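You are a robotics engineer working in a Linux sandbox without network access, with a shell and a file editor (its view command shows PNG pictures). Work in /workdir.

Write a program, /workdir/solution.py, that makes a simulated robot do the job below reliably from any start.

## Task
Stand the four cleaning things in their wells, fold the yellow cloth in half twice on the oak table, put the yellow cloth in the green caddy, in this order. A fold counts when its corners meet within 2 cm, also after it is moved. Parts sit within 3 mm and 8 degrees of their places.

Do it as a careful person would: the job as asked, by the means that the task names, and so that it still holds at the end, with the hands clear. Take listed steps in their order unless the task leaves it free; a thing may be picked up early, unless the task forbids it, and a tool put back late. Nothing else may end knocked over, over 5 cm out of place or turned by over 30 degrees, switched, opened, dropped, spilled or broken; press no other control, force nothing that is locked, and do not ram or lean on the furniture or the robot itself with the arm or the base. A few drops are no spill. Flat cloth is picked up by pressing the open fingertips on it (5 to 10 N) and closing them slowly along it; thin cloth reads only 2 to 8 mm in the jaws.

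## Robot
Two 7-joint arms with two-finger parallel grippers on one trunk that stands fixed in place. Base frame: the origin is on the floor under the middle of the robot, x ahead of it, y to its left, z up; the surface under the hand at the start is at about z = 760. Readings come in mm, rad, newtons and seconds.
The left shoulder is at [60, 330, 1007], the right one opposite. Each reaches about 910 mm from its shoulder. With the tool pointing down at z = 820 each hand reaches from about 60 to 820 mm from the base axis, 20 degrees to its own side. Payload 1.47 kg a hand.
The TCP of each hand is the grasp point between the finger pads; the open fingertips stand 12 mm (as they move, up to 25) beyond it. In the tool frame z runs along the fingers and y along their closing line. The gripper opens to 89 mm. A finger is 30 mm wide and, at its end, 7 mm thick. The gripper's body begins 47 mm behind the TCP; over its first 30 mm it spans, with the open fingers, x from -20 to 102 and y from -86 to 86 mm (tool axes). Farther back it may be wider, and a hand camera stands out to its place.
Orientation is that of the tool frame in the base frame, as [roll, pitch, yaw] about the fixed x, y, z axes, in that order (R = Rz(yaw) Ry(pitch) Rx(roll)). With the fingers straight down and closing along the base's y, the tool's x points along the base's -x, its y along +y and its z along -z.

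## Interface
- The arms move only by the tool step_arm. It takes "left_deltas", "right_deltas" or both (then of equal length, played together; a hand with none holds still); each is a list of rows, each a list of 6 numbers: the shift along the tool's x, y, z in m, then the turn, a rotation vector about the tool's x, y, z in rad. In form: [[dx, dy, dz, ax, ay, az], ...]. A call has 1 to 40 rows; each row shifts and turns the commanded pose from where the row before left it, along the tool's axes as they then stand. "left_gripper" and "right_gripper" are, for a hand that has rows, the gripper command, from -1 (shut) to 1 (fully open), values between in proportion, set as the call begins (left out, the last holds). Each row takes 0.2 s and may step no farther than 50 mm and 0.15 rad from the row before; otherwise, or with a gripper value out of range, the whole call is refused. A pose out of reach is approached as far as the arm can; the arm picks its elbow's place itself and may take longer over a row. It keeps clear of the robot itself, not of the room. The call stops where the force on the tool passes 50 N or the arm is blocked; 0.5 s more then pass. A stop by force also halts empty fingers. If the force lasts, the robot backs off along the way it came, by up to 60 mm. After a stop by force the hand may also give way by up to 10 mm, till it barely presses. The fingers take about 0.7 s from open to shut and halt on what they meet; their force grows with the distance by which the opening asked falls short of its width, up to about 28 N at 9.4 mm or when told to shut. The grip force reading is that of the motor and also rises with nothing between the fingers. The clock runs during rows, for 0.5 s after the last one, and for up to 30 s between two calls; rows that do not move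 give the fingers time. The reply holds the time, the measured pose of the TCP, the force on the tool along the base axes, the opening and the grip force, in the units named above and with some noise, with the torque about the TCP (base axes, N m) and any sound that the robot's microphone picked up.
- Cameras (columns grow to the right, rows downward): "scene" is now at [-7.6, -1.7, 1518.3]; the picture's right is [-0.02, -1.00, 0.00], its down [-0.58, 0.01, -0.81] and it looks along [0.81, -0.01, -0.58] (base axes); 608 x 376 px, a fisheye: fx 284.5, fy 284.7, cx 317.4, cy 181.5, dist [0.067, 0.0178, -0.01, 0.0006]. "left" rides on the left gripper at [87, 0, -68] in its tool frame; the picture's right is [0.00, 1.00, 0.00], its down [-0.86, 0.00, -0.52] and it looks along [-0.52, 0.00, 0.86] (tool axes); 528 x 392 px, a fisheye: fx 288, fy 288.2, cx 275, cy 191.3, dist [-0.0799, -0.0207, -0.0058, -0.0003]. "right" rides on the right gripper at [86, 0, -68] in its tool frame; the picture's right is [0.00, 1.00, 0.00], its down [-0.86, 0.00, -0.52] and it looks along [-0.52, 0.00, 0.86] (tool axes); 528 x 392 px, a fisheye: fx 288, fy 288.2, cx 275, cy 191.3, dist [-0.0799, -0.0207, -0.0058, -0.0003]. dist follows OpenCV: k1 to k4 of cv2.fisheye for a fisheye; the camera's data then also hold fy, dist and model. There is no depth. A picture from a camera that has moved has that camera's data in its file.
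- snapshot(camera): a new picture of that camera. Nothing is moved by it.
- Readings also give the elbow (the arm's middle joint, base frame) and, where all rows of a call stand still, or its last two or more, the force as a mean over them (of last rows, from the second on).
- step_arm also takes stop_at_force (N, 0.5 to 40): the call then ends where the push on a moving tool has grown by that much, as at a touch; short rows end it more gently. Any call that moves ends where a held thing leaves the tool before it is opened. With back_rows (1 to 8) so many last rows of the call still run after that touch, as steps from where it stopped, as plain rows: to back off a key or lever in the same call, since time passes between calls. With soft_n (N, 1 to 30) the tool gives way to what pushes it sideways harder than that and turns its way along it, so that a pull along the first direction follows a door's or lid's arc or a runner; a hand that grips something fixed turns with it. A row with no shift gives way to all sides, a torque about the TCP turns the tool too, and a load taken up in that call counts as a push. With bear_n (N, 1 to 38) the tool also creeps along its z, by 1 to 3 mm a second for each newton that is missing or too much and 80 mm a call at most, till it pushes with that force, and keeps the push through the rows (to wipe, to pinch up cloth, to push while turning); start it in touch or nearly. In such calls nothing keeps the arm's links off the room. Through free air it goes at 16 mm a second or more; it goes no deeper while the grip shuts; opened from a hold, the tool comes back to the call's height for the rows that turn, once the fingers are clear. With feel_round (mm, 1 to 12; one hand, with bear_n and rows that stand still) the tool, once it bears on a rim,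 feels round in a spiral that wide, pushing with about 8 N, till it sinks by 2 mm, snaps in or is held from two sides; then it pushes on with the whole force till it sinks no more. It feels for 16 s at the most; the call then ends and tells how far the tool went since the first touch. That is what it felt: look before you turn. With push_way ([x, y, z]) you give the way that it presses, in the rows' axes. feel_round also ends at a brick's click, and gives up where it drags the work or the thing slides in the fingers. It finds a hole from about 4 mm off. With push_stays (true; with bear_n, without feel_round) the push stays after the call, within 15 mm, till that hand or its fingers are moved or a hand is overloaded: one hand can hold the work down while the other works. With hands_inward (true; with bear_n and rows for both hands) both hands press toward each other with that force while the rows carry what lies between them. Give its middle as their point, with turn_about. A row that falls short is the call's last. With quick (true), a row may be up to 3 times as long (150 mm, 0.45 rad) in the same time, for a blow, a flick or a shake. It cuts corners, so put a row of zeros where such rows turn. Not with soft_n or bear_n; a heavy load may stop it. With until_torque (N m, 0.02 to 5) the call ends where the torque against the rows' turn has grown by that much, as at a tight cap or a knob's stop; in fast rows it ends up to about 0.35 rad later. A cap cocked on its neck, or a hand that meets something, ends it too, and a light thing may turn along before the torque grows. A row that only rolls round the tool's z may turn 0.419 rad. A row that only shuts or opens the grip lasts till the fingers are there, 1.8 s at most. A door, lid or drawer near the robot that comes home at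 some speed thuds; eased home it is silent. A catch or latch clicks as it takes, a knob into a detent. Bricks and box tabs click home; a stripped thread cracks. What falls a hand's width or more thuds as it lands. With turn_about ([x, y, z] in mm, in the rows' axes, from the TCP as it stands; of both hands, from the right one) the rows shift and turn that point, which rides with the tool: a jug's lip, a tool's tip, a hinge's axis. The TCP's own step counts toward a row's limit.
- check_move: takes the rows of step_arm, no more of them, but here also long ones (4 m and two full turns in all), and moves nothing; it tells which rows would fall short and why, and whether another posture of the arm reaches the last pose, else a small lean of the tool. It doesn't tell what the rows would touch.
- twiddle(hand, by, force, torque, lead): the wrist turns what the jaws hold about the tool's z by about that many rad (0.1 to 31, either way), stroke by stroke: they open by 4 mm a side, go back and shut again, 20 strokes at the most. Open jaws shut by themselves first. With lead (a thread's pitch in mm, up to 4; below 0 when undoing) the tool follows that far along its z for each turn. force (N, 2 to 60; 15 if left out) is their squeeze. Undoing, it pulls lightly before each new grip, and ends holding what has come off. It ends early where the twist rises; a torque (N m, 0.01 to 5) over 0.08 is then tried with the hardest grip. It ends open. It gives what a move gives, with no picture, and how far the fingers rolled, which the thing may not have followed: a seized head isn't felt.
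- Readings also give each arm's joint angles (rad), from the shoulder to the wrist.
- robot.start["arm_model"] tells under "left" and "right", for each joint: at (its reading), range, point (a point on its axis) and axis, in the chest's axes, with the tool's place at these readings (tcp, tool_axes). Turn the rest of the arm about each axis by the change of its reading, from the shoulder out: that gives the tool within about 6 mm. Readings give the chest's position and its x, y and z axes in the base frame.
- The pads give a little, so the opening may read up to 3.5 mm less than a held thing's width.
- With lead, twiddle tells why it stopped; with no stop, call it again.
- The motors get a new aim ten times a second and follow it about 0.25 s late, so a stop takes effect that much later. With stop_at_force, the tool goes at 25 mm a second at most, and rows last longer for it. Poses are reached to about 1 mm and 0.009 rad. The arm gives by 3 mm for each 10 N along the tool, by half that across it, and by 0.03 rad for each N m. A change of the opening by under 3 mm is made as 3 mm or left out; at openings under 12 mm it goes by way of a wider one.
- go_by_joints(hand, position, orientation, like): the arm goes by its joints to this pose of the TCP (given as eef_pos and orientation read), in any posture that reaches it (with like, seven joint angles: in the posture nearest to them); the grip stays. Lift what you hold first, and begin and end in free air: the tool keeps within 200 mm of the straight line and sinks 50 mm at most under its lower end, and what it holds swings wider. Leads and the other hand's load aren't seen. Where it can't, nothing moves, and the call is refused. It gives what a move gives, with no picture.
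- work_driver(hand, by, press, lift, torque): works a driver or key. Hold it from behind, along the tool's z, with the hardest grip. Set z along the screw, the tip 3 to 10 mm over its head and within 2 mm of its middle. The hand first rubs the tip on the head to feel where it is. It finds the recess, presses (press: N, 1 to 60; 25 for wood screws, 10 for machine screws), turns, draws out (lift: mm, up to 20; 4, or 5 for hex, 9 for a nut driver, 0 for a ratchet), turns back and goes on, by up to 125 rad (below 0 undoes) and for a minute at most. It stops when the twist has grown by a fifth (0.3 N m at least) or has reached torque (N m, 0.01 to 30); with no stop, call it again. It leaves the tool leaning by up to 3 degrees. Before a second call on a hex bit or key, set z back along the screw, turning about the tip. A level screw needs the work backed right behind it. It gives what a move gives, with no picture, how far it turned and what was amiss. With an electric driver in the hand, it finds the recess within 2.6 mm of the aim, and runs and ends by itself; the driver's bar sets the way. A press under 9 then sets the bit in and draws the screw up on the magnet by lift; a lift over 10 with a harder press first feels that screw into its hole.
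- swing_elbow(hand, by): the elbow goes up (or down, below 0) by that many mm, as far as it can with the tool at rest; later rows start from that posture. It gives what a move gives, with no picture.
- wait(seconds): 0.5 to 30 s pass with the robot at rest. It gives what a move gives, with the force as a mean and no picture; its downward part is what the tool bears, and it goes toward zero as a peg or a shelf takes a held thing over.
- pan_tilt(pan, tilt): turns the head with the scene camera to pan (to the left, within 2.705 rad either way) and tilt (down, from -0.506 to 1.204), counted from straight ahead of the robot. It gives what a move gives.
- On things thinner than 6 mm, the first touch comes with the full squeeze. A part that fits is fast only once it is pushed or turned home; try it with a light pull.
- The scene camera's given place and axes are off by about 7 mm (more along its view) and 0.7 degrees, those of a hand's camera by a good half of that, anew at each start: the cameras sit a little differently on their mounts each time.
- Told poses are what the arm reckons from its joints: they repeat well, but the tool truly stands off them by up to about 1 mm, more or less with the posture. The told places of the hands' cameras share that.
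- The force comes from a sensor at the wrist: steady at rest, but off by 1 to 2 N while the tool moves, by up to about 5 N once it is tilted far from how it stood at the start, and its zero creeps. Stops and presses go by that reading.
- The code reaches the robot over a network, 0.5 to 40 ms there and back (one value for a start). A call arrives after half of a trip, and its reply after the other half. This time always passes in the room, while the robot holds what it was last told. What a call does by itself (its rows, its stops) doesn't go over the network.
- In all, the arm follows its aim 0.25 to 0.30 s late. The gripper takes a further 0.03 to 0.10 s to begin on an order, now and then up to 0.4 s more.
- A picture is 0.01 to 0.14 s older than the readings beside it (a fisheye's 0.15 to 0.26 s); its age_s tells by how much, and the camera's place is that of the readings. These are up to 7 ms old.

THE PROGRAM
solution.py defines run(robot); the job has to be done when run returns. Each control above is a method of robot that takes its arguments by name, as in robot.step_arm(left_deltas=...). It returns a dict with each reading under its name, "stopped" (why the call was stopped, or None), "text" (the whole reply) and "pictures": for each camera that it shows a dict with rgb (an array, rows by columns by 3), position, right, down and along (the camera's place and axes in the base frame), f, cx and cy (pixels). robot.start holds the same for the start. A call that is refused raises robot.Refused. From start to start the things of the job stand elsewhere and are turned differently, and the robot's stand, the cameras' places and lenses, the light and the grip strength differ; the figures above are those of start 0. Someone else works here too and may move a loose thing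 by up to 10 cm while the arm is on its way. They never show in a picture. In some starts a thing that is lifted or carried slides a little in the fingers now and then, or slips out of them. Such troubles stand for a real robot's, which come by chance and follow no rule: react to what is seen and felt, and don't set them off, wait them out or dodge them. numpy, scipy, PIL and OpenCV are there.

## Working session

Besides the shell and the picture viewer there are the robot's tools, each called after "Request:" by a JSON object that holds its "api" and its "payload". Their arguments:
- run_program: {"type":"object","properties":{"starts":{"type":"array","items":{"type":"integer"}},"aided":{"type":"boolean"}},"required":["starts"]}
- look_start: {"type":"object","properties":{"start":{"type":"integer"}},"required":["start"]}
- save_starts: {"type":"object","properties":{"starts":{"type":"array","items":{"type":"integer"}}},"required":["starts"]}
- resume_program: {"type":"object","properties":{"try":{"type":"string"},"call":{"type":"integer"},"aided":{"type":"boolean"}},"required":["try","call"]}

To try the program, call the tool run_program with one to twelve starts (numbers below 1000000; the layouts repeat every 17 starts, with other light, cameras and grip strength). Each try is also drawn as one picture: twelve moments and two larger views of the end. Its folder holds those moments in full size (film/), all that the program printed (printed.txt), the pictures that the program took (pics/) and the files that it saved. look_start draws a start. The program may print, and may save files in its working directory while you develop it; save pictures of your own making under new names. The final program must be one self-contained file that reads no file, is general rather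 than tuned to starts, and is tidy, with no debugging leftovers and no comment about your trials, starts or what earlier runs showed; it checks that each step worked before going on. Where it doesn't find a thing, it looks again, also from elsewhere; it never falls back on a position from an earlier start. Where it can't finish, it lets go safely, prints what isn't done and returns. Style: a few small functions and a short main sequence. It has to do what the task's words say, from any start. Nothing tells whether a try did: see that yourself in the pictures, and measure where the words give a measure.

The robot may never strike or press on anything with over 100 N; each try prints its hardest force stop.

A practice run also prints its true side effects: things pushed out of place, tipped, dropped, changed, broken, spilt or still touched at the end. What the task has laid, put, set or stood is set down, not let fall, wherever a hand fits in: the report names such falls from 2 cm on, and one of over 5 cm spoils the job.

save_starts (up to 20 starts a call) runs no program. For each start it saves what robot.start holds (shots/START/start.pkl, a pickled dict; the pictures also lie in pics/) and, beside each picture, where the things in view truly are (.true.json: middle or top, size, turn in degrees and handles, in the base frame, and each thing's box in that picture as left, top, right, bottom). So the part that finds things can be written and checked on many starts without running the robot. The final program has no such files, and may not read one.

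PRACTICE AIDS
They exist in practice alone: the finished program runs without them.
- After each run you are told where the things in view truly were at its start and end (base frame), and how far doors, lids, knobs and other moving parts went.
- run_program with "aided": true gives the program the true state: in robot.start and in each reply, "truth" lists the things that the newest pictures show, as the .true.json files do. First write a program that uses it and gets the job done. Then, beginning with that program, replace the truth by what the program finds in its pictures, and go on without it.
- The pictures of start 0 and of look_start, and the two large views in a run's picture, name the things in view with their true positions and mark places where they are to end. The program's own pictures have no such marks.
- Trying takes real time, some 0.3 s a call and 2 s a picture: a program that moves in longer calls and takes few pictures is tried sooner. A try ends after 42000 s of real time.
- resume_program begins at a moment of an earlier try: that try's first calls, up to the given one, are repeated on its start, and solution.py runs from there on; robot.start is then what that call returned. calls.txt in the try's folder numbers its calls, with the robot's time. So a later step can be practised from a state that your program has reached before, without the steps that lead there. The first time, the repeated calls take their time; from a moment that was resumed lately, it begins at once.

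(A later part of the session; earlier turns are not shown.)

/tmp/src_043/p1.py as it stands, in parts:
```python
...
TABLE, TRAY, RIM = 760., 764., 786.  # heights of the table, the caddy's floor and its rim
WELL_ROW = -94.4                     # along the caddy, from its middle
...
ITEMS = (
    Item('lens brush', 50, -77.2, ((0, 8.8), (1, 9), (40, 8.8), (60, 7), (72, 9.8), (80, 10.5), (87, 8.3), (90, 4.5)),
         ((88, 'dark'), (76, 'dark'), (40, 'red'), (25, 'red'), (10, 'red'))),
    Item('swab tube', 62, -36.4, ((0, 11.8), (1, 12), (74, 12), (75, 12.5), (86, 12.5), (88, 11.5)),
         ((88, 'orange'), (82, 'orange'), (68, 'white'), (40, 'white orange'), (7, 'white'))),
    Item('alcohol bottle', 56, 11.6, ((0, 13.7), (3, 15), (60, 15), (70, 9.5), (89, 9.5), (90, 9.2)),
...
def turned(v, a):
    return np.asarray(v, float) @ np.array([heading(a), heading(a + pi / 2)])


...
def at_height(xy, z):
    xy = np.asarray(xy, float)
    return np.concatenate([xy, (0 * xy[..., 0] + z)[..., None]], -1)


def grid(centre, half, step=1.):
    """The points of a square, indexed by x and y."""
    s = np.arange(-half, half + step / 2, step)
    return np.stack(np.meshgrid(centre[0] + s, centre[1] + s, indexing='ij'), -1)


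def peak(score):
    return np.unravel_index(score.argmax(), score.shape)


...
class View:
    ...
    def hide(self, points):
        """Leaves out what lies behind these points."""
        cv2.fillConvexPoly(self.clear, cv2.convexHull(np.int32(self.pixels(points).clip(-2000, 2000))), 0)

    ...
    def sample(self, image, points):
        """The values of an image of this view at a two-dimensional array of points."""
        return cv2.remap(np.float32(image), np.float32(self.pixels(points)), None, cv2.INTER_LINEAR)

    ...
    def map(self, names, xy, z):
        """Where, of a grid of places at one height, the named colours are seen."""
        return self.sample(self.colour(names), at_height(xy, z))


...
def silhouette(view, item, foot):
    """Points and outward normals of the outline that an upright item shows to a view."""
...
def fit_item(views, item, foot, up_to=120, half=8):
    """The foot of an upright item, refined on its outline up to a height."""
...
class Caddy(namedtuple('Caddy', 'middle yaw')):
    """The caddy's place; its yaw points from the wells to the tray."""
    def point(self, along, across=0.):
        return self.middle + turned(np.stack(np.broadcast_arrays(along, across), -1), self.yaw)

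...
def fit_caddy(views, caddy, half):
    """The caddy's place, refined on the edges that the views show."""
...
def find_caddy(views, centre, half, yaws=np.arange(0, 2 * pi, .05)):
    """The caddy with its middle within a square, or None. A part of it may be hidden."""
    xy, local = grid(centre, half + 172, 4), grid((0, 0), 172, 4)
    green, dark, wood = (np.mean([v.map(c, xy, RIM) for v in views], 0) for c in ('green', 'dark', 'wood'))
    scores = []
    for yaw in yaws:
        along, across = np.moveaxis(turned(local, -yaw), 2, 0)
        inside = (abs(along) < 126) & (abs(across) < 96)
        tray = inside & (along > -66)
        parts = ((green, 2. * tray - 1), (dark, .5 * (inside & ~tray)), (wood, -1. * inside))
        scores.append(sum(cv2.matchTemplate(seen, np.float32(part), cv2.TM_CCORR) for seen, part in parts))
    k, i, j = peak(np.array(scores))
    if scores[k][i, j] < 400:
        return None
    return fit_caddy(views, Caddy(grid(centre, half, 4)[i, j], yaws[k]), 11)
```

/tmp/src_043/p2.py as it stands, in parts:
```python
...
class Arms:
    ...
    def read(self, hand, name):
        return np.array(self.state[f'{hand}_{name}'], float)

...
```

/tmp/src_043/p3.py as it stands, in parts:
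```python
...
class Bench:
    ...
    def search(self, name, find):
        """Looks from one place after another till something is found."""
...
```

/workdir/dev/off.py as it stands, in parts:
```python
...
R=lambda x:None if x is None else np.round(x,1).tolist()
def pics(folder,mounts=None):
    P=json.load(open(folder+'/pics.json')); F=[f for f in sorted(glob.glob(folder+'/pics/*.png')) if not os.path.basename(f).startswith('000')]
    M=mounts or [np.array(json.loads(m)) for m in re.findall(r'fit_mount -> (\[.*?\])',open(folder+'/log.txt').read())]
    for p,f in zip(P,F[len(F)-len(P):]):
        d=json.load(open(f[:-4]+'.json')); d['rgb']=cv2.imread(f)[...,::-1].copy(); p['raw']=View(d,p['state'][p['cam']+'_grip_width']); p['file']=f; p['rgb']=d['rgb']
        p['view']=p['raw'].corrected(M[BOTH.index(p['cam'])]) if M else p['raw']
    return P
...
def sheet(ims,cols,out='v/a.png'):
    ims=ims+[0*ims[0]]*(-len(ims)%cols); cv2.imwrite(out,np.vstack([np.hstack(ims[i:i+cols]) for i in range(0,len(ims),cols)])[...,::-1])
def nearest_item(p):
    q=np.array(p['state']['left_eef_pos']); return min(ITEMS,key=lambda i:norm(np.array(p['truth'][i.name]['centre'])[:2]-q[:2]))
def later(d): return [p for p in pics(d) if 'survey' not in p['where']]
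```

```bash
cd /workdir && cat src/p5.py src/p6.py
```

```text
# ---------------------------------------------------------------- handling the cloth

TIP = 24.5  # the shut fingertips, beyond the TCP
LEG = 116.5  # the cloth that is left on either side of a pinch at its middle
INSET = 36  # from the corners of the folded cloth to the grip that carries it


def tips_at(hand, xy, height, yaw, lean=(0, 0), limit=620):
    """The pose with the shut fingertips at this height over the table."""
    return reaching(hand, at_height(xy, TABLE + height), yaw, lean, (0, 0, TIP), limit)


def tips_of(q):
    return q[:3] + TIP * tool_axes(q)[:, 2]


def setback(opening):
    """How far open fingertips stand behind shut ones."""
    return np.interp(opening, [35, 44, 67, 89], [0, .9, 4.9, 12])


def cloth_lane(bench):
    """The y of the middle of the bare lane, as near to both arms as can be, in which the cloth is worked."""
    rim = bench.caddy.point(*np.meshgrid([-126, 126], [-96, 96]))[..., 1].min()
    left = min(-60, rim - 22, *(bench.caddy.well(item)[1] - 100 for item in ITEMS))
    for y in np.arange(left - SIDE / 2, -450, -4):
        if np.sum(abs(bench.bare - y) < SIDE / 2 + 16) >= SIDE / 2 + 15:
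            return y
    raise Failed('there is no room to spread the cloth')


def overlook(bench):
    """Looks down on the cloth with the right hand and returns its outline."""
    for aside in ((0, 0), (0, 0), (0, 0), (0, -200), (150, 0), (-100, 100)):
        centre = np.add(bench.cloth, aside)
        bench.arms.move({RIGHT: viewpoint(RIGHT, centre - [62, 0], 1160, -pi)}, opening=0)
        outline = outline_in(bench.arms.look(RIGHT), centre)
        if outline is not None:
            bench.cloth = middle_of(outline)
            if norm((bench.cloth - centre) * [1, .3]) < 35:
                return outline
    raise Failed('the cloth is not to be seen')


def press_level(arms, hands, force):
    """Presses the open fingers down and tips each hand till both of its fingers bear alike."""
    def twist(hand):
        return tool_axes(arms.pose(hand))[:, 0] @ arms.read(hand, 'torque')
    free = {hand: twist(hand) for hand in hands}
    arms.stay(hands, 5, bear_n=force)
    for _ in range(3):
        uneven = {hand: twist(hand) - free[hand] for hand in hands}
        if all(abs(uneven[hand]) < .07 and arms.read(hand, 'contact_force')[2] > force / 2 for hand in hands):
            break
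        arms.step({hand: [[0, 0, 0, .07 * uneven[hand], 0, 0], [0] * 6, [0] * 6] for hand in hands}, bear_n=force)


def slide(arms, start, yaw, way, opening=76):
    """Presses the right hand's open fingers on the cloth and slides it along a way of places and turns."""
    down = tips_at(RIGHT, start, 7 - setback(opening), yaw, limit=640)
    arms.move({RIGHT: tips_at(RIGHT, start, 70, yaw)}, {RIGHT: down}, opening=opening)
    press_level(arms, [RIGHT], 6)
    q = arms.pose(RIGHT)
    arms.attempt(*({RIGHT: q + [*(xy - start), 0, turn, 0, 0]} for xy, turn in way), stride=20, bear_n=6)
    arms.lift([RIGHT], 70)


def pinch_place(hand, xy, yaw, opening):
    """The pose with both open fingertips on the table, leaning about the closing line if the arm needs it."""
    outward = heading(yaw) * np.sign(heading(yaw) @ (xy - SHOULDER[hand][:2]))
    for lean in np.arange(0, .6, .02):
        q = tips_at(hand, xy + min(8, 80 * lean) * outward, 15 * np.sin(lean) - setback(opening), yaw, lean * outward, 999)
        if stretch_of(hand, raised(q, 20)) < 640:
            break
    return q


def pinch(arms, places, opening, thickness=1.5):
    """Pinches up a ridge of cloth at each hand's place and tells whether all hands hold one this thick."""
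    hands = list(places)
    arms.move({hand: reaching(hand, q[:3] + [0, 0, 60], q[3], q[4:], limit=642) for hand, q in places.items()},
              {hand: raised(q, 7) for hand, q in places.items()}, opening=opening)
    press_level(arms, hands, 8)
    arms.stay(hands, 2, bear_n=8, opening=0)
    arms.attempt({hand: raised(arms.pose(hand), 12) for hand in hands})
    return all(thickness < arms.read(hand, 'grip_width') < 7 for hand in hands)


def unpinch(arms, hands, opening, onward=0):
    """Opens the fingers while they press on the cloth, which draws its ridge flat."""
    count = int(np.ceil(opening / 18))
    arms.stay(hands, 4, bear_n=7)
    for k in range(count):
        rows = {hand: [[*tool_axes(arms.pose(hand))[0] * onward / count / 3000, 0, 0, 0]] * 3 for hand in hands}
        arms.step(rows, opening=opening * (k + 1) / count, bear_n=7)
    arms.lift(hands, 50, stride=25)


def draw_taut(arms, holding_at, span):
    """Parts the hands, which hold the cloth between them, till it pulls. Returns a span just short of that."""
    def tension():
        return (arms.read(RIGHT, 'contact_force') - arms.read(LEFT, 'contact_force'))[1] / 2
    slack = tension()
    for span in np.arange(span + 7, SIDE + 20, 7):
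        arms.move(holding_at(span))
        if tension() > slack + .6:
            return span - 5.5
    raise Failed('the cloth has slipped from a hand')


def fetch_heap(bench):
    """Slides the heap till the left hand can reach its corner. Returns its outline."""
    for _ in range(4):
        outline = overlook(bench)
        corners = heap_corners(outline)
        shift = np.minimum([bench.edge + 180, bench.lane + 110] - corners[LEFT], [0, 200])
        if norm(corners[LEFT] - [30, 0] - SHOULDER[LEFT][:2]) < 725 or norm(shift) < 45:
            break
        corner, along = side_from(outline, corners[LEFT], 1)
        start = corner + 70 * along + 52 * turned(along, pi / 2)
        slide(bench.arms, start, wrap(angle(along), -1.5 * pi), [(start + shift, 0)], 60)
    return outline


def bare_corners(bench, outline):
    """Draws the heap's corners out from under pleats that lie next to them. Returns its outline."""
    for hand in BOTH * 2:
        corner = heap_corners(outline)[hand]
        along = covered_edge(outline, corner, WAY[hand])
        if along is not None:
            out = np.maximum(corner - 40 * along, [bench.edge + 12, -np.inf])
            slide(bench.arms, corner + 2 * along, wrap(angle(along), -1.5 * pi, pi), [(out, 0)], 0)
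            outline = overlook(bench)
    return outline


def take_corner(arms, hand, outline):
    """Pinches the side of the cloth next to a corner and tells whether that worked."""
    way, straight = WAY[hand], ACROSS if hand == LEFT else -pi / 2

    def place(inward, opening):
        yaw = straight + wrap(angle(along) - pi)
        return pinch_place(hand, corner + inward * along + 5 * turned(along, way * pi / 2), yaw, opening)
    corner, along = side_from(outline, heap_corners(outline)[hand], way)
    for inward, opening in ((29, 42), (44, 50), (58, 50), (36, 56)):
        q = place(inward, opening)
        arms.move({hand: reaching(hand, q[:3] + [0, 0, 110], q[3], q[4:], limit=642)}, opening=opening)
        outline = outline_in(arms.look(hand), corner)
        if outline is None or norm(outline - corner, axis=1).min() > 30:
            return False
        near = outline[norm(outline - corner, axis=1) < 36]
        corner, along = side_from(outline, outermost(near, angle(along) - way * .75 * pi), way)
        if pinch(arms, {hand: place(inward, opening)}, opening):
            return True
        unpinch(arms, [hand], opening + 6)
    return False


def take_corners(bench):
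    """Takes the heap by the two corners of its open hem."""
    arms = bench.arms
    for _ in range(3):
        outline = bare_corners(bench, fetch_heap(bench))
        arms.park(RIGHT)
        if take_corner(arms, LEFT, outline):
            q = arms.pose(LEFT)
            arms.move({LEFT: tips_at(LEFT, tips_of(q)[:2], 25, q[3], -.5 * heading(q[3]))})
            if take_corner(arms, RIGHT, outline):
                return
            arms.move({LEFT: q})
            unpinch(arms, [LEFT], 48)
        arms.park(LEFT)
    raise Failed('its corners cannot be pinched')


def spread(bench):
    """Takes the heap up by two corners and draws it flat onto the table over the front edge."""
    arms = bench.arms

    def holding_at(x, span, height):
        lean = .15 * (height > 20)
        return {LEFT: tips_at(LEFT, (bench.edge + x, bench.lane + span / 2), height, ACROSS, (0, -lean)),
                RIGHT: tips_at(RIGHT, (bench.edge + x, bench.lane - span / 2), height, -pi / 2, (0, lean))}
    bench.lane = cloth_lane(bench)
    take_corners(bench)
    arms.lift(BOTH, 90, stride=30)
    arms.move(holding_at(60, 245, 285), stride=30)
    span = draw_taut(arms, lambda span: holding_at(60, span, 285), 245)
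    arms.move(*(holding_at(x, span, height) for x, height in ((-50, 285), (-50, 90), (60, 35), (230, 22))), stride=35)
    arms.move(holding_at(238, span, 7), stride=12)
    unpinch(arms, BOTH, 36, 11)
    bench.cloth = (bench.edge + 135, bench.lane)
    arms.park(LEFT)


def pinch_middles(bench, thickness):
    """Pinches both sides of the flat cloth and tells whether each pinch is at the middle of its side."""
    def leg(hand):
        tips = tips_of(arms.pose(hand))[:2]
        near = outline_in(arms.look(hand), tips - LEG * onward, 70)
        return 0 if near is None else (tips - outermost(near, WAY[hand] * .75 * pi)) @ onward
    arms, outline = bench.arms, overlook(bench)
    corners = outermost(outline, .75 * pi), outermost(outline, -.75 * pi)
    leftward = unit(corners[0] - corners[1])
    onward, places = turned(leftward, -pi / 2), {}
    if abs(norm(corners[0] - corners[1]) - SIDE) > 30:
        raise Failed('the cloth does not lie flat')
    for hand, corner, side in zip(BOTH, corners, (1, -1)):
        middle = outermost(outline[abs((outline - corner) @ onward - SIDE / 2) < 1], angle(side * leftward))
        places[hand] = pinch_place(hand, middle - 9 * side * leftward, ACROSS + angle(onward), 68)
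    return pinch(arms, places, 68, thickness) and all(abs(leg(hand) - LEG) < 7.5 for hand in BOTH)


def fold_once(bench):
    """Lifts the flat cloth by the middles of its sides, so that it hangs double, and lays it down.

    A thick, double ridge is tried for first: it leaves a stiff crease that carries the next fold.
    """
    arms = bench.arms

    def holding_at(x, span, height):
        return {hand: tips_at(hand, (bench.edge + x, bench.lane + side * span / 2), height, ACROSS)
                for hand, side in zip(BOTH, (1, -1))}
    for thickness in (3.05, 3.05, 3.05, 1.5, 1.5):
        if pinch_middles(bench, thickness):
            break
        unpinch(arms, BOTH, 80, np.clip(bench.edge + 145 - arms.pose(RIGHT)[0], -10, 25))
        arms.park(LEFT)
    else:
        raise Failed('its middle cannot be pinched')
    arms.move(holding_at(170, 252, 160), stride=25)
    span = draw_taut(arms, lambda span: holding_at(170, span, 160), 252)
    arms.move(holding_at(195, span, 128), stride=15)
    arms.move(*(holding_at(x, span, height) for x, height in ((145, 105), (90, 55), (45, 8))), stride=20)
    arms.stay(BOTH, opening=25)
    arms.lift(BOTH, 70, stride=25)
    bench.cloth = (bench.edge + 100, bench.lane)
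    arms.park(LEFT)


def check_fold(outline, size):
    """Makes sure that the cloth is of the size that its folds should have left, and returns its box."""
    box = outline is not None and box_of(outline)
    if not box or abs(box.size - size).max() > 30:
        raise Failed('the corners do not meet')
    return box


def turn_to_edge(bench, overhang, size):
    """Gives the folded cloth a quarter turn and slides its near end over the table's edge."""
    box = check_fold(overlook(bench), size)
    length, turn = box.size[1] - 8, pi / 2 - box.yaw
    clear = np.array([bench.edge + length / 2 - 3, min(box.middle[1], bench.lane + SIDE / 2 - .56 * length - 5)])
    bench.cloth = np.array([bench.edge + length / 2 - overhang, bench.lane + 65])
    slide(bench.arms, box.middle, box.yaw - pi,
          [((box.middle + 2 * clear) / 3, .2 * turn), (clear, .45 * turn), (clear, turn), (bench.cloth, turn)])


def square_up(bench, overhang):
    """Slides the folded cloth till it overhangs the table squarely. Returns its near left corner."""
    for attempt in range(6):
        outline = overlook(bench)
        box, corner = box_of(outline), outermost(outline, .75 * pi)
        excess = bench.edge - overhang - outline[abs(outline[:, 1] - corner[1] + 28) < 20, 0].min()
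        if abs(excess) < 4 + attempt / 2 and abs(box.yaw) < .06 + .02 * attempt:
            return corner
        slide(bench.arms, box.middle, box.yaw - pi / 2, [(box.middle + [excess + np.clip(excess, -4, 4), 0], -1.1 * box.yaw)])
    raise Failed('it cannot be brought to the edge')


def swing_of(bench):
    """How far the left hand has to point to the right to reach the cloth at the table's edge."""
    return np.clip((bench.lane + 225) / 400, -.35, 0)


def pitched(bench, x, y, height, pitch):
    """The left hand by its fingertips, pitched down from level, with its closing line in the x-z plane."""
    level = tool_axes(pose((0, 0, 0), ACROSS + swing_of(bench), pi / 2 * heading(swing_of(bench))))
    axes = Rotation.from_rotvec([0, pitch, 0]).as_matrix() @ level
    return {LEFT: pose_of([x, y, TABLE + height] - TIP * axes[:, 2], axes, ACROSS)}


def scoop(bench, overhang, inset, thickness):
    """Grips the overhanging end of the folded cloth by its faces, with all of its layers.

    The overhang has to let a finger under without drooping. Returns the grip's x and y and its depth.
    """
    arms, x = bench.arms, bench.edge + 4.5 + 15 * swing_of(bench)
    for more in (0, 4, -3):
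        corner = square_up(bench, overhang + more)
        y = corner[1] - inset
        way_in = [{LEFT: reaching(LEFT, (x - 25, y + 60, 960), ACROSS)}, pitched(bench, x - 50, y, 120, .45),
                  pitched(bench, x - 50, y, -2.5, .35), pitched(bench, x, y, -2.5, .35)]
        arms.park(RIGHT)
        arms.move(way_in[0], opening=50)
        arms.move(*way_in[1:], stride=30)
        arms.move(pitched(bench, x, y, 21.5, .35), stride=12)
        arms.stay([LEFT], opening=0)
        if arms.read(LEFT, 'grip_width') > thickness:
            return x, y, x - corner[0] + 2
        arms.stay([LEFT], opening=50)
        arms.move(*way_in[::-1], stride=20)
        arms.park(LEFT)
        slide(arms, bench.cloth, -pi / 2, [(bench.cloth + [30, 0], 0)])
    raise Failed('its layers cannot be gripped')


def fold_again(bench):
    """Carries the near end of the folded strip over onto its far end."""
    arms = bench.arms
    turn_to_edge(bench, 26, (SIDE / 2, SIDE))
    x, y, depth = scoop(bench, 25, 52, 2.55)

    def stretch(back):
        return stretch_of(LEFT, pitched(bench, x + SIDE - back - 28 - 2 * depth, y, 20, 1.5)[LEFT])
    back = next((back for back in range(0, 70, 5) if stretch(back) < 625), 70)
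    way = [(-back / 2, 35, .55), (-back - 15, 55, .7)] if back else []
    way += [(-back - 20 * (back > 0), 85, 1), (10 - back, 120, 1.3), (60 - back, 125, 1.5)]
    arms.move(*(pitched(bench, x + on, y, height, pitch) for on, height, pitch in way), stride=20)
    outline = outline_in(arms.look(LEFT), (x + 120, y))
    if outline is None or arms.read(LEFT, 'grip_width') < 1.2:
        raise Failed('it has slipped from the jaws')
    far = outermost(outline, .25 * pi)
    x, y = far - [depth + 4, 48]
    arms.move(*(pitched(bench, x - short, y, height, 1.5) for short, height in ((55, 100), (15, 55), (0, 20))), stride=15)
    arms.stay([LEFT], opening=36)
    arms.move(pitched(bench, x + 8, y, 65, 1.4), stride=12)
    bench.cloth = far - SIDE / 4
    arms.park(LEFT)


def lay_in_tray(bench):
    """Lowers the hanging cloth into the tray, far side first, with the hand's camera turned from the wells."""
    def laying(on, height, lean=0):
        tray = bench.caddy.point(29)
        yaw = wrap(bench.caddy.yaw + pi, azimuth(LEFT, tray) - 2 * pi)
        way = heading(yaw + pi / 2)
        return {LEFT: tips_at(LEFT, tray + on * way + (SIDE / 4 - INSET) * heading(yaw), TRAY - TABLE + height, yaw, -lean * way, 640)}
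    arms = bench.arms
    arms.move({LEFT: tips_at(LEFT, arms.pose(LEFT)[:2] + [0, 40], 270, ACROSS)}, laying(-40, 270), stride=30)
    bench.follow_caddy(arms.look(LEFT))
    arms.move(laying(-25, 230, .8), laying(-25, 150, .8), stride=25)
    arms.move(laying(0, 100, .8), laying(28, 50, .7), laying(50, 10, .45), stride=18)
    arms.stay([LEFT], opening=22)
    arms.move(laying(66, 24, .5), laying(85, 50, .5), laying(85, 170, .3), stride=15)


def put_in_caddy(bench):
    """Takes the folded cloth by its open side, next to its corners, and lays it into the caddy."""
    look_at_caddy(bench)
    bench.arms.park(LEFT)
    turn_to_edge(bench, 23, SIDE / 2)
    x, y, _ = scoop(bench, 23, INSET, 4.15)
    bench.arms.move(*(pitched(bench, x + on, y, height, pitch)
                      for on, height, pitch in ((5, 60, .7), (35, 130, 1.2), (55, 200, 1.4))), stride=25)
    lay_in_tray(bench)
    outline = outline_in(look_at_caddy(bench), bench.caddy.point(29), 130, TRAY + 6)
    if norm(check_fold(outline, SIDE / 2).middle - bench.caddy.point(29)) > 35:
        raise Failed('it does not lie in the tray')


# ---------------------------------------------------------------- the job

STEPS = (('finding the things', Bench.look_over),
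         ('standing the cleaning things in their wells', stand_items),
         ('spreading the cloth', spread),
         ('the first fold', fold_once),
         ('the second fold', fold_again),
         ('putting the cloth in the caddy', put_in_caddy))


def let_go(bench):
    """Sets down on the table whatever the hands still hold, and lifts them."""
    arms = bench.arms
    poses = {hand: arms.pose(hand) for hand in BOTH
             if arms.read(hand, 'grip_width') > 1.2 and arms.read(hand, 'gripper_force') > 12}
    if poses:
        inward = max(max(0, bench.edge + 40 - q[0]) * (q[2] > CRUISE) for q in poses.values())
        over = {hand: q + [inward, 0, 0, 0, 0, 0] for hand, q in poses.items()}
        arms.attempt(over)
        arms.attempt({hand: raised(q, TABLE + 8 - tips_of(q)[2]) for hand, q in over.items()}, stride=15, stop_at_force=4)
        arms.stay(poses, opening=55)
    for hand in BOTH:
        arms.attempt({hand: raised(arms.pose(hand), max(0, 980 - arms.pose(hand)[2]))})


def run(robot):
    bench = Bench(Arms(robot))
    for k, (_, step) in enumerate(STEPS):
        try:
            step(bench)
        except (Failed, robot.Refused) as trouble:
            print(f'Not done: {", ".join(name for name, _ in STEPS[k:])} ({trouble}).')
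            let_go(bench)
            return
    print('Done.')
```

```bash
cd /workdir && cat dev/shim.py dev/m4.py dev/raw.py dev/off.py dev/tops.py lg.py; ls runs | tail -15; ls runs/043_start61 | head -30
```

```text
# ======== development shim
import time, traceback, json, pickle, warnings
warnings.simplefilter('ignore')
_LOG = open('log.txt', 'w'); _T = {}; _S = {'calls': 0, 'pics': [], 't0': time.time(), 'stack': []}
def _r(x):
    if isinstance(x, (np.ndarray, float, np.floating)): return np.round(x, 2 if np.max(np.abs(x), initial=0) < 10 else 1).tolist()
    if isinstance(x, Item): return x.name
    if isinstance(x, (tuple, list)): return [_r(y) for y in x]
    if isinstance(x, dict): return {_r(k): _r(v) for k, v in x.items()}
    return x if isinstance(x, (str, int, bool, type(None))) else '.'
def log(*a): print(*[_r(x) for x in a], file=_LOG, flush=True)
class _Spy:
    def __init__(s, r): s.r = r; s.start = r.start; s.Refused = r.Refused; s.note(r.start)
    def note(s, rep):
        for x in rep.get('truth') or []: _T[x['name'] + ('T' if 'top' in x else '')] = x
        if 'left_eef_pos' in rep: _S['s'] = rep
    def __getattr__(s, n):
        def f(**k):
            rep = getattr(s.r, n)(**k); s.note(rep); _S['calls'] += 1
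            if n == 'snapshot':
                _S['pics'].append(dict(call=_S['calls'], cam=k['camera'], where=[f.name for f in traceback.extract_stack()[:-1] if 'solution' in f.filename and f.name not in ('g', 'run', 'look')],
                    state={a: b for a, b in _S['s'].items() if a.startswith(('left_', 'right_'))}, truth={a: b for a, b in _T.items() if a in _KEEP}))
                json.dump(_S['pics'], open('pics.json', 'w'))
            elif rep.get('stopped') or 'feel_round' in k:
                log('   ! call', _S['calls'], [a for a in k if not a.endswith(('deltas', 'gripper'))], (rep.get("stopped") or "")[:110].replace("the force on the tool changed by as much as was asked; the commanded pose now li","touch"), *_hands([h for h in BOTH if h + '_deltas' in k]), rep['text'][:260] if 'feel_round' in k else '')
            return rep
        return f
_KEEP = [i.name for i in ITEMS] + ['green caddy', 'yellow cloth']
def _hands(hs=BOTH):
    s = _S['s']; return [f"{h[0]}{np.round(s[h+'_eef_pos'],1).tolist()} F{s[h+'_contact_force']} w{s[h+'_grip_width']}" for h in hs]
def _truth(name, a):
    it = [x for x in a if isinstance(x, Item)]
    if it and it[0].name in _T:
        t = _T[it[0].name]; return ['T', t['centre'], t.get('tilt')]
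    if 'caddy' in name and 'green caddy' in _T: return ['T', _T['green caddy']['centre'][:2], round(np.radians(_T['green caddy']['yaw']) % (2 * pi), 3)]
    c = _T.get('yellow cloth')
    if c and name in _CLOTH:
        o = np.array(c['own_corners']); return ['T', o.astype(int).tolist(), 'gaps', [round(float(norm(o[i] - o[j]))) for i, j in ((0, 3), (1, 2), (0, 1), (2, 3))], 'max', round(float(norm(o[:, None] - o, axis=2).max())), c['lies_open']]
    return []
_CLOTH = ()
def _watch(*names):
    for name in names:
        def make(f, name):
            def g(*a, **k):
                try: r = f(*a, **k)
                except Exception as e:
                    log('XX', name, repr(e)[:160], 'line', [t.lineno for t in traceback.extract_tb(e.__traceback__) if t.name != 'g'], *_hands(), *_truth(name, a), 'c', _S['calls']); raise
                log(name, *[x for x in a if isinstance(x, (Item, str))], '->', r, *_truth(name, a), 'c', _S['calls'], 't', _S['s']['t']); return r
            return g
        if name in globals(): globals()[name] = make(globals()[name], name)
def _main(robot, body):
    try: body(_Spy(robot))
    except Exception: log('EXC', [l.strip() for l in traceback.format_exc().splitlines() if 'line' in l or l[0] != ' '][-4:])
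    log('END t', _S['s']['t'], 'wall', round(time.time() - _S['t0']))
_mv=Arms.move
def _move(self,*g,**o):
    try: return _mv(self,*g,**o)
    except Failed as e:
        if 'reach' in str(e):
            log('   SHORT',g[-1],{h:self.pose(h) for h in g[-1]},[self.state[h+'_joint angles'] for h in g[-1]],self.state['text'][:200])
            st=self.step; self.step=lambda rows,**k:log('   CHECK',self.robot.check_move(**{h+'_deltas':rows[h].tolist() for h in rows})['text'][:900])
            self.attempt(g[-1]); self.step=st
        raise
Arms.move=_move
_CLOTH=('overlook','fetch_heap','take_corner','pinch','spread','fold_once','square_up','scoop','fold_again','put_in_caddy','draw_taut','slide','pinch_middles')
_watch('fit_mount','pick_item','insert_item','not_in_wells','stand_items','fetch_heap','covered_edge','pinch','pinch_middles','spread','fold_once','square_up','scoop','fold_again','put_in_caddy','draw_taut','slide','cloth_lane','check_fold','let_go')
STEPS=tuple((n,globals().get(f.__name__,f)) for n,f in STEPS)
if globals().get('_NOITEMS'): STEPS=STEPS[:1]+STEPS[2:]
_r0=_r
def _r(x):
    if isinstance(x,np.ndarray) and x.size>12: return '.'
    if isinstance(x,np.bool_): return bool(x)
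    return _r0(x)
_tr=_truth
def _truth(n,a):
    t=_tr('overlook',a) if n=='put_in_caddy' else _tr(n,a)
    return t+(['w',_S['s']['left_grip_width'],_S['s']['right_grip_width']] if n in('pinch','scoop','draw_taut') else [])
_p=pinch
def pinch(arms,places,*w):
    r=_p(arms,places,*w)
    if len(places)==2:
        o=np.array(_T['yellow cloth']['own_corners'])[:,:2]; L=[]
        for h,i in((LEFT,0),(RIGHT,1)):
            q=arms.pose(h); e=heading(q[3]+pi/2); e*=np.sign(e[0]); L+=[(tips_of(q)[:2]-o[i])@e]
        log('   legs',L)
    return r
_st=Arms.stay
def _stay(self,hands,count=1,**o):
    r=_st(self,hands,count,**o)
    if o=={'opening':0}: log('   shut',self.read(LEFT,'grip_width'),self.read(LEFT,'gripper_force'))
    return r
Arms.stay=_stay
_run=run
def _body(robot):
    _run(robot); log('FINAL',*_tr('overlook',[]),_tr('caddy',[]))
def run(robot): _main(robot,_body)
exec(open('/workdir/dev/off.py').read())
# raw.py run regex cols scale starts...
ims=[]; z=float(sys.argv[4])
for d in sorted(glob.glob(f'runs/{int(sys.argv[1]):03d}_start*')):
    if sys.argv[5:] and d.split('start')[1] not in sys.argv[5:]: continue
    for p in later(d):
        if not re.search(sys.argv[2],' '.join(p['where'])+' '+p['cam']): continue
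        im=p['rgb']*(150/max(30,np.percentile(p['rgb'][...,0],70))); im=cv2.resize(np.uint8(np.clip(im,0,255)),None,fx=z,fy=z,interpolation=cv2.INTER_AREA)
        cv2.putText(im,f"{d.split('start')[1]} c{p['call']} {p['cam'][0]}",(3,14),0,.5,(255,255,255)); ims.append(im)
sheet(ims,int(sys.argv[3]))
import sys,glob,json,re,os; sys.path.insert(0,'/workdir')
exec(''.join(open(f).read() for f in sorted(glob.glob('/workdir/src/p?.py'))))
R=lambda x:None if x is None else np.round(x,1).tolist()
def pics(folder,mounts=None):
    P=json.load(open(folder+'/pics.json')); F=[f for f in sorted(glob.glob(folder+'/pics/*.png')) if not os.path.basename(f).startswith('000')]
    M=mounts or [np.array(json.loads(m)) for m in re.findall(r'fit_mount -> (\[.*?\])',open(folder+'/log.txt').read())]
    for p,f in zip(P,F[len(F)-len(P):]):
        d=json.load(open(f[:-4]+'.json')); d['rgb']=cv2.imread(f)[...,::-1].copy(); p['raw']=View(d,p['state'][p['cam']+'_grip_width']); p['file']=f; p['rgb']=d['rgb']
        p['view']=p['raw'].corrected(M[BOTH.index(p['cam'])]) if M else p['raw']
    return P
def crop(p,centre,r=110,z=2,pts=(),gain=1.6,text=''):
    im=cv2.resize(np.uint8(np.clip(p['rgb']*gain,0,255)),None,fx=z,fy=z,interpolation=cv2.INTER_CUBIC)
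    for Q in pts:
        for q in p['view'].pixels(Q): cv2.circle(im,tuple((q*z+(z-1)/2+.5).astype(int)),0,(0,255,255),-1)
    u=np.clip(p['view'].pixels(np.array(centre,float)),0,[527,391]); u=(u*z).astype(int); im=cv2.copyMakeBorder(im,r*z,r*z,r*z,r*z,0)[u[1]:u[1]+2*r*z,u[0]:u[0]+2*r*z].copy()
    cv2.putText(im,text,(3,14),0,.5,(255,255,0)); return im
def sheet(ims,cols,out='v/a.png'):
    ims=ims+[0*ims[0]]*(-len(ims)%cols); cv2.imwrite(out,np.vstack([np.hstack(ims[i:i+cols]) for i in range(0,len(ims),cols)])[...,::-1])
def nearest_item(p):
    q=np.array(p['state']['left_eef_pos']); return min(ITEMS,key=lambda i:norm(np.array(p['truth'][i.name]['centre'])[:2]-q[:2]))
def later(d): return [p for p in pics(d) if 'survey' not in p['where']]
exec(open('/workdir/dev/off.py').read())
# tops.py run regex cols starts... : table-plane views of the cloth in pictures whose call stack matches
ims=[]
for d in sorted(glob.glob(f'runs/{int(sys.argv[1]):03d}_start*')):
    if sys.argv[4:] and d.split('start')[1] not in sys.argv[4:]: continue
    for p in later(d):
        if not re.search(sys.argv[2],' '.join(p['where'])): continue
        c=p['truth']['yellow cloth']; v=p['view']; m=np.array(c['centre'][:2]); xy=grid(m,185)
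        im=v.sample(v.rgb,at_height(xy,762)); im=np.uint8(np.clip(im*150/max(30,np.percentile(im[...,0],60)),0,255))[::-1,::-1].copy()
        for i,o in enumerate(c['own_corners']): cv2.circle(im,tuple((185-(np.array(o[:2])-m))[::-1].astype(int)),3,[(255,0,0),(255,0,255),(0,255,255),(0,0,255)][i],1)
        cv2.putText(im,f"{d.split('start')[1]} c{p['call']} {p['where'][-2] if p['where'][-1]=='overlook' else p['where'][-1]}",(3,14),0,.5,(255,255,255)); ims.append(im)
sheet(ims,int(sys.argv[3]))
import sys,re,glob
for f in sorted(glob.glob(f'runs/{int(sys.argv[1]):03d}_start*/log.txt')):
    if len(sys.argv)>3 and f.split('start')[1].split('/')[0] not in sys.argv[3:]: continue
    print('==',f.split('/')[1])
    for l in open(f):
        l=re.sub(r' wall \d+| -> None|\.0\b','',l.rstrip()).replace(', ',',').replace("'",'')
        if len(sys.argv)>2 and not re.search(sys.argv[2],l): continue
        print(l[:210])
040_start45
041_start48
042_start45
043_start51
043_start52
043_start54
043_start57
043_start58
043_start60
043_start61
043_start62
043_start63
043_start64
043_start65
043_start66
calls.txt
film
film.png
log.txt
pics
pics.json
printed.txt
solution.py
```

```bash
cd /workdir && cat runs/043_start61/log.txt | cut -c1-260 | head -60; sed -n 25,50p runs/043_start61/calls.txt | cut -c1-220
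```

```text
fit_mount -> [3.87, -1.66, -5.41, 0.09, -0.76, -1.17] c 21 t 21.4
fit_mount -> [1.14, -1.77, 0.77, -0.23, -0.65, 1.99] c 21 t 21.4
   shut 18.2 27.9
pick_item lens brush -> [0, 48.7] T [693.0, 222.0, 936.0] 1 c 31 t 53.0
XX insert_item Failed('the lens brush does not go into its well') line [573] l[692.5, 222.2, 940.5] F[-0.2, 0.1, -0.2] w17.5 r[540.1, -559.8, 1000.1] F[-0.3, -0.1, -0.3] w0.0 T [692.0, 223.0, 929.0] 0 c 95
XX stand_items Failed('the lens brush does not go into its well') line [601, 573] l[692.5, 222.2, 940.5] F[-0.2, 0.1, -0.2] w17.5 r[540.1, -559.8, 1000.1] F[-0.3, -0.1, -0.3] w0.0 c 95
   ! call 97 ['stop_at_force'] stopped in row 9 (left hand): touch l[693.2, 221.0, 816.1] F[0.0, 0.2, 0.6] w17.5 
let_go -> None c 100 t 135.5
FINAL T [[580, -130, 769], [535, -189, 761], [580, -310, 761], [661, -107, 761]] gaps [85, 129, 75, 219] max 219 0.27 ['T', [552.0, 147.0], 4.7]
END t 135.5 wall 521
25 30.6 s go_by_joints
26 47.6 s step_arm
27 48.6 s wait
28 48.6 s snapshot
29 50.5 s step_arm
30 51.5 s step_arm
31 53.0 s step_arm
32 56.2 s step_arm
33 57.2 s wait
34 57.2 s snapshot
35 60.1 s step_arm
36 61.1 s wait
37 61.1 s snapshot
38 62.9 s step_arm
39 64.0 s step_arm
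40 65.0 s wait
41 65.0 s snapshot
42 67.5 s step_arm
43 68.5 s wait
44 68.5 s snapshot
45 70.3 s step_arm
46 71.3 s step_arm
47 72.3 s wait
48 72.3 s snapshot
49 74.9 s step_arm
50 75.9 s wait
```

```bash
cd /workdir && python dev/raw.py 43 'insert_item' 3 0.8 61 && python - <<'E'
import cv2
im=cv2.imread('/workdir/v/a.png'); print(im.shape); cv2.imwrite('/workdir/v/a.png', im[:im.shape[0]//3])
E
```

```text
(1884, 1266, 3)
```

View /workdir/v/a.png

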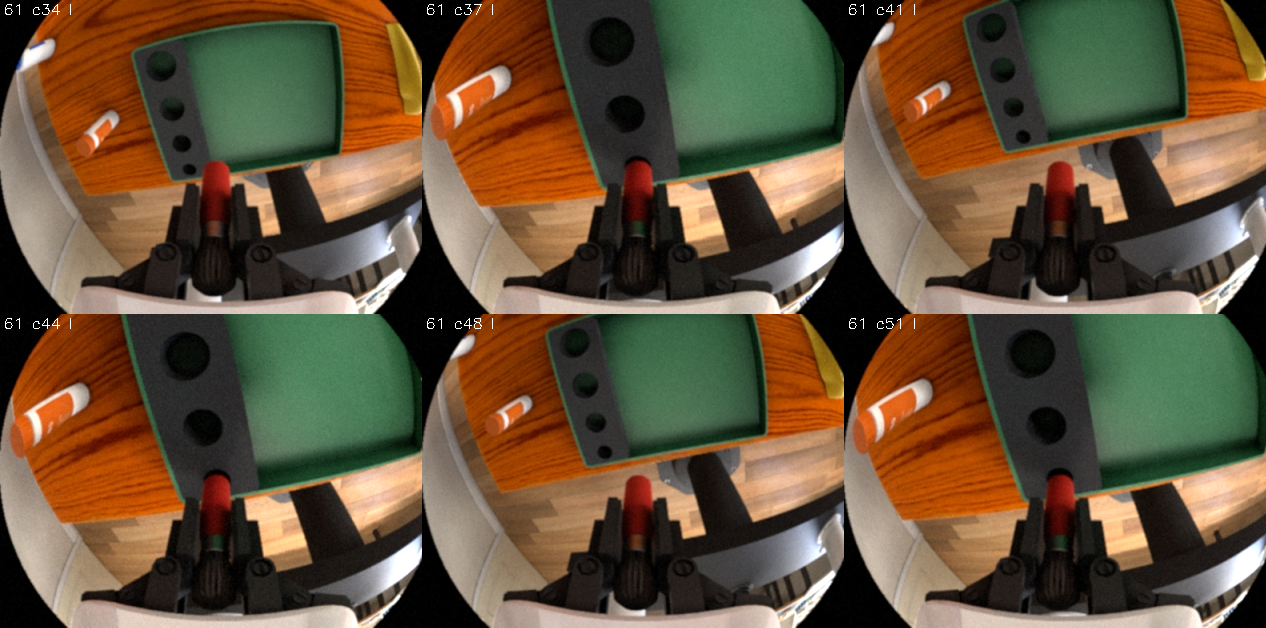

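```bash
cd /workdir && cat > dev/t20.py <<'E'
exec(open('/workdir/dev/off.py').read())
P=[p for p in later('runs/043_start61') if 'insert_item' in p['where']]
t=P[0]['truth']['green caddy']; c=Caddy(np.array(t['centre'][:2]),np.radians(t['yaw'])); print(c)
ims=[]
for p in P[:4]:
    v=p['view']; q=np.array(p['state']['left_eef_pos']); foot=q-[0,0,48.7]; it=ITEMS[0]
    seen=fit_item([v],it,foot,25,4); v.hide(silhouette(v,it,seen)[0])
    f=find_caddy([v],c.middle,120,c.yaw+np.arange(-10,11)*.05); print(p['call'],R(q),R(f.middle),f.yaw, R(fit_caddy([v],c,6).middle))
    xy=grid(c.middle,292,2)
    im=np.dstack([v.map(k,xy,RIM) for k in('wood','green','dark')])*255
    ims.append(np.uint8(im[::-1,::-1]))
sheet(ims,4)
E
python dev/t20.py
```

```text
Caddy(middle=array([552., 147.]), yaw=np.float64(-1.5882496193148399))
34 [553.6, 186.2, 968.7] [552.0, 146.0] -1.5882496193148399 [552.0, 146.0]
37 [476.4, 241.4, 848.4] [500.4, 146.8] -1.5860273970926178 [551.6, 145.8]
41 [500.9, 187.1, 967.8] [551.6, 146.0] -1.5882496193148399 [551.6, 146.0]
44 [476.3, 242.1, 849.0] [503.6, 150.2] -1.5949162859815065 [551.8, 145.8]
```

View /workdir/v/a.png

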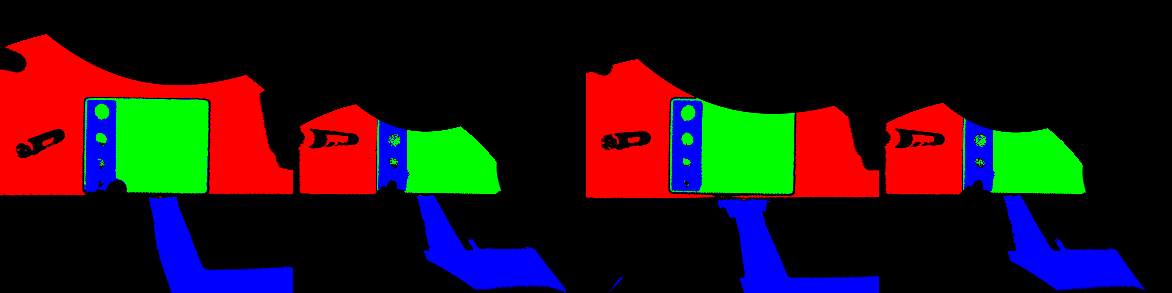

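```bash
cd /workdir && python - <<'E'
import re
s=open('src/p1.py').read()
old=s[s.index("    green, dark, wood = (np.mean"):s.index("    k, i, j = peak(np.array(scores))")]
new='''    green, dark, yellow = (np.mean([v.map(c, xy, RIM) for v in views], 0) for c in ('green', 'dark', 'yellow'))
    foreign = np.mean([v.sample(v.clear, at_height(xy, RIM)) for v in views], 0) - green - dark - yellow
    scores = []
    for yaw in yaws:
        along, across = np.moveaxis(turned(local, -yaw), 2, 0)
        inside = (abs(along) < 126) & (abs(across) < 96)
        tray = inside & (along > -66)
        parts = ((green, 2. * tray - 1), (dark, .5 * (inside & ~tray)), (foreign, -1. * inside))
        scores.append(sum(cv2.matchTemplate(seen, np.float32(part), cv2.TM_CCORR) for seen, part in parts))
'''
s=s.replace(old,new)
open('src/p1.py','w').write(s)
E
cat > dev/t21.py <<'E'
exec(open('/workdir/dev/off.py').read())
from multiprocessing import Pool
cv2.setNumThreads(1)
def one(d):
    out=[]; A=pics(d); S=[p for p in A if 'survey' in p['where']]
    def tr(p): t=p['truth']['green caddy']; return Caddy(np.array(t['centre'][:2]),np.radians(t['yaw']))
    f=find_caddy([p['view'] for p in S],(580,100),260); c=tr(S[-1]); out.append(f"survey {R(f.point(WELL_ROW)-c.point(WELL_ROW)) if f else None}")
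    mx=0; n=0; last=c
    for p in A:
        if not re.search('look_past_item|look_at_caddy|lay_in_tray',' '.join(p['where'])): continue
        v=p['view']; c=tr(p); n+=1
        if norm(c.middle-last.middle)>5: out.append(f"MOVED c{p['call']} {R(c.middle-last.middle)} {c.yaw-last.yaw:.2f}")
        if 'look_past_item' in p['where']:
            q=np.array(p['state']['left_eef_pos']); it=nearest_item(p); foot=q-[0,0,it.grip]
            seen=fit_item([v],it,foot,25,4); v.hide(silhouette(v,it,seen)[0])
        f=find_caddy([v],last.middle,120,last.yaw+np.arange(-10,11)*.05); last=c
        if f is None: out.append(f"none c{p['call']} {p['where'][-2:]}"); continue
        e=norm(f.point(WELL_ROW)-c.point(WELL_ROW))
        if e>6: out.append(f"err {e:.0f} c{p['call']} {p['where'][-1]}")
        else: mx=max(mx,e)
    return d[5:],n,round(mx,1),out
with Pool(8) as P:
    for r in P.imap(one,sorted(glob.glob('runs/043_*')+glob.glob('runs/034_*'))): print(*r,flush=True)
E
nproc; time python dev/t21.py
```

```text
2
034_start36 14 3.0 ['survey [-0.5, -1.2]', "none c223 ['put_in_caddy', 'lay_in_tray']", 'MOVED c230 [-9.0, 1.0] -0.02']
034_start38 14 2.3 ['survey [-0.6, -0.0]', 'err 11 c227 lay_in_tray']
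034_start39 14 2.6 ['survey [-1.5, 0.4]', "none c224 ['put_in_caddy', 'lay_in_tray']"]
034_start41 13 1.3 ['survey [-0.5, -0.4]', 'err 8 c98 look_past_item']
034_start42 14 3.0 ['survey [-0.2, -1.6]', "none c244 ['put_in_caddy', 'lay_in_tray']", 'MOVED c251 [-8.0, -1.0] -0.03']
034_start43 20 3.0 ['survey [0.4, -0.4]', 'err 7 c115 look_past_item', 'MOVED c246 [-13.0, 5.0] -0.07', "none c268 ['put_in_caddy', 'lay_in_tray']", 'MOVED c275 [-8.0, 3.0] -0.02']
034_start45 12 1.6 ['survey [-0.7, 0.6]', "none c227 ['put_in_caddy', 'lay_in_tray']"]
034_start46 11 3.4 ['survey [-2.4, -0.1]', 'err 11 c91 look_past_item']
034_start48 14 2.0 ['survey [-0.6, 0.8]']
034_start50 14 2.7 ['survey [1.2, -1.4]', "none c220 ['put_in_caddy', 'lay_in_tray']", 'MOVED c227 [-6.0, -1.0] -0.02']
043_start51 14 2.8 ['survey [0.4, -1.3]', "none c228 ['put_in_caddy', 'lay_in_tray']"]
043_start52 14 2.2 ['survey [-0.0, -0.2]', "none c222 ['put_in_caddy', 'lay_in_tray']"]
043_start54 12 1.3 ['survey [-0.3, -0.2]', "none c213 ['put_in_caddy', 'lay_in_tray']", 'MOVED c220 [-6.0, 0.0] -0.02']
043_start57 18 2.5 ['survey [0.1, -1.1]', 'err 8 c91 look_past_item', 'err 8 c99 look_past_item', 'err 8 c107 look_past_item', "none c232 ['put_in_caddy', 'lay_in_tray']"]
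043_start58 12 3.6 ['survey [-1.7, -1.6]', "none c220 ['put_in_caddy', 'lay_in_tray']"]
043_start60 11 3.0 ['survey [0.2, -2.0]']
043_start61 18 1.5 ['survey [0.1, 0.0]']
043_start62 12 2.5 ['survey [0.3, 0.2]', "none c209 ['put_in_caddy', 'lay_in_tray']"]
043_start63 20 1.6 ['survey [-1.4, -0.5]', "none c243 ['put_in_caddy', 'lay_in_tray']"]
043_start64 10 1.7 ['survey [0.1, 0.5]', 'err 9 c82 look_past_item']
043_start65 18 3.0 ['survey [0.6, -1.6]', "none c245 ['put_in_caddy', 'lay_in_tray']"]
043_start66 12 3.1 ['survey [-0.4, 1.1]', "none c198 ['put_in_caddy', 'lay_in_tray']", 'MOVED c205 [-8.0, -1.0] -0.02']
real	2m48.977s
user	5m25.685s
sys	0m7.179s
```

```bash
cd /workdir && python lg.py 43 'item|stopped in row' 57 63 65 | cut -c1-170; python dev/raw.py 43 'lay_in_tray' 5 0.55
```

```text
== 043_start57
pick_item lens brush -> [0,49.6] T [696,320,936] 0 c 32 t 60.3
   ! call 39 [stop_at_force] stopped in row 6 (left hand): touch l[470.5,182.5,834.4] F[0,0.2,0] w17.6
   ! call 47 [stop_at_force] stopped in row 11 (left hand): the force on the tool changed by as much as was asked; the commanded pose now l l[469.7,184.1,815.3] F[-0.1,0.
insert_item lens brush T [470,184,809] 0 c 49 t 84.2
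pick_item swab tube -> [0,62.8] T [549,302,933] 0 c 55 t 91.2
   ! call 62 [stop_at_force] stopped in row 11 (left hand): the force on the tool changed by as much as was asked; the commanded pose now l l[512.9,177.1,826.7] F[-0.1,0,
insert_item swab tube T [512,177,808] 0 c 64 t 104.3
pick_item alcohol bottle -> [0,57.1] T [499,369,933] 0 c 70 t 113.2
   ! call 77 [stop_at_force] stopped in row 11 (left hand): the force on the tool changed by as much as was asked; the commanded pose now l l[561.3,170.5,822.2] F[0,-0.2,
insert_item alcohol bottle T [559,172,809] 0 c 79 t 127.8
pick_item screen spray -> [0,78.2] T [401,385,948] 1 c 85 t 135.1
   ! call 92 [stop_at_force] stopped in row 7 (left hand): touch l[616.2,162.1,862.2] F[0.1,-0.1,-0.7] w34.8
   ! call 100 [stop_at_force] stopped in row 6 (left hand): touch l[608.1,163.1,864.3] F[0.1,-0.3,0.5] w34.8
   ! call 108 [stop_at_force] stopped in row 11 (left hand): the force on the tool changed by as much as was asked; the commanded pose now l l[617,161,842.4] F[-0.1,-0.2,
insert_item screen spray T [615,161,822] 0 c 110 t 171.2
stand_items c 115 t 179.8
== 043_start63
pick_item lens brush -> [0,49.2] T [668,215,936] 0 c 31 t 50
   ! call 38 [stop_at_force] stopped in row 7 (left hand): touch l[477.8,58.3,834.9] F[0.2,0.1,0.2] w17.8
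   ! call 46 [stop_at_force] stopped in row 6 (left hand): touch l[477,58.1,834.1] F[0,0.1,0.3] w17.8
   ! call 54 [stop_at_force] stopped in row 6 (left hand): touch l[477.3,58.6,833.4] F[0.4,0,-0.3] w17.8
   ! call 62 [stop_at_force] stopped in row 11 (left hand): the force on the tool changed by as much as was asked; the commanded pose now l l[476.1,58.7,812.5] F[0.1,0.1,
insert_item lens brush T [476,59,809] 0 c 64 t 94.7
pick_item swab tube -> [0,61.8] T [536,205,934] 1 c 70 t 101.9
   ! call 77 [stop_at_force] stopped in row 7 (left hand): touch l[517.4,65.4,846] F[0,-0.1,0.2] w23.4
   ! call 85 [stop_at_force] stopped in row 11 (left hand): the force on the tool changed by as much as was asked; the commanded pose now l l[516.5,65.2,825.7] F[0,0,2.3]
insert_item swab tube T [517,65,808] 0 c 87 t 125.4
pick_item alcohol bottle -> [0,55.2] T [545,351,936] 1 c 93 t 133.2
   ! call 100 [stop_at_force] stopped in row 11 (left hand): the force on the tool changed by as much as was asked; the commanded pose now l l[565.6,72.5,819] F[-0.4,0.3,
insert_item alcohol bottle T [565,72,809] 0 c 102 t 146.8
pick_item screen spray -> [0,77.9] T [739,321,947] 1 c 108 t 155
   ! call 115 [stop_at_force] stopped in row 11 (left hand): the force on the tool changed by as much as was asked; the commanded pose now l l[619.3,82.5,841.9] F[0,-0.1,
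insert_item screen spray T [620,82,822] 0 c 117 t 170
stand_items c 122 t 179.6
   ! call 200 [] stopped in row 2 (right hand): the held thing left the tool; the commanded pose is now the measured one r[555.7,-264,843.7] F[-0.3,0,-0.2] w75.9
== 043_start65
pick_item lens brush -> [0,49.8] T [645,171,935] 0 c 31 t 54.5
   ! call 38 [stop_at_force] stopped in row 11 (left hand): the force on the tool changed by as much as was asked; the commanded pose now l l[648.3,83.4,813.7] F[-0.4,-0.
insert_item lens brush T [649,83,809] 0 c 40 t 67.9
pick_item swab tube -> [0,62.3] T [700,204,932] 0 c 46 t 76.5
   ! call 53 [stop_at_force] stopped in row 7 (left hand): touch l[649.8,41.1,847.6] F[0,-0.2,-0.4] w23.5
   ! call 61 [stop_at_force] stopped in row 11 (left hand): the force on the tool changed by as much as was asked; the commanded pose now l l[649.6,40.8,826.3] F[0,-0.2,0
insert_item swab tube T [650,41,808] 0 c 63 t 101
pick_item alcohol bottle -> [0,56] T [561,194,935] 0 c 69 t 109.7
   ! call 76 [stop_at_force] stopped in row 11 (left hand): the force on the tool changed by as much as was asked; the commanded pose now l l[650.2,-8.2,820.1] F[-0.5,0,1
insert_item alcohol bottle T [650,-8,809] 0 c 78 t 124.4
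pick_item screen spray -> [0.15,77.9] T [443,236,949] 0 c 84 t 133.3
   ! call 91 [stop_at_force] stopped in row 8 (left hand): touch l[650.3,-56.5,864] F[-0.5,-0.1,0.8] w34.8
   ! call 99 [stop_at_force] stopped in row 8 (left hand): touch l[650.7,-56.1,864] F[-0.2,-0.2,0.3] w34.8
   ! call 107 [stop_at_force] stopped in row 11 (left hand): the force on the tool changed by as much as was asked; the commanded pose now l l[650.2,-64.5,842.3] F[0,-0.1
insert_item screen spray T [650,-63,822] 0 c 109 t 172.4
stand_items c 114 t 182.4
```

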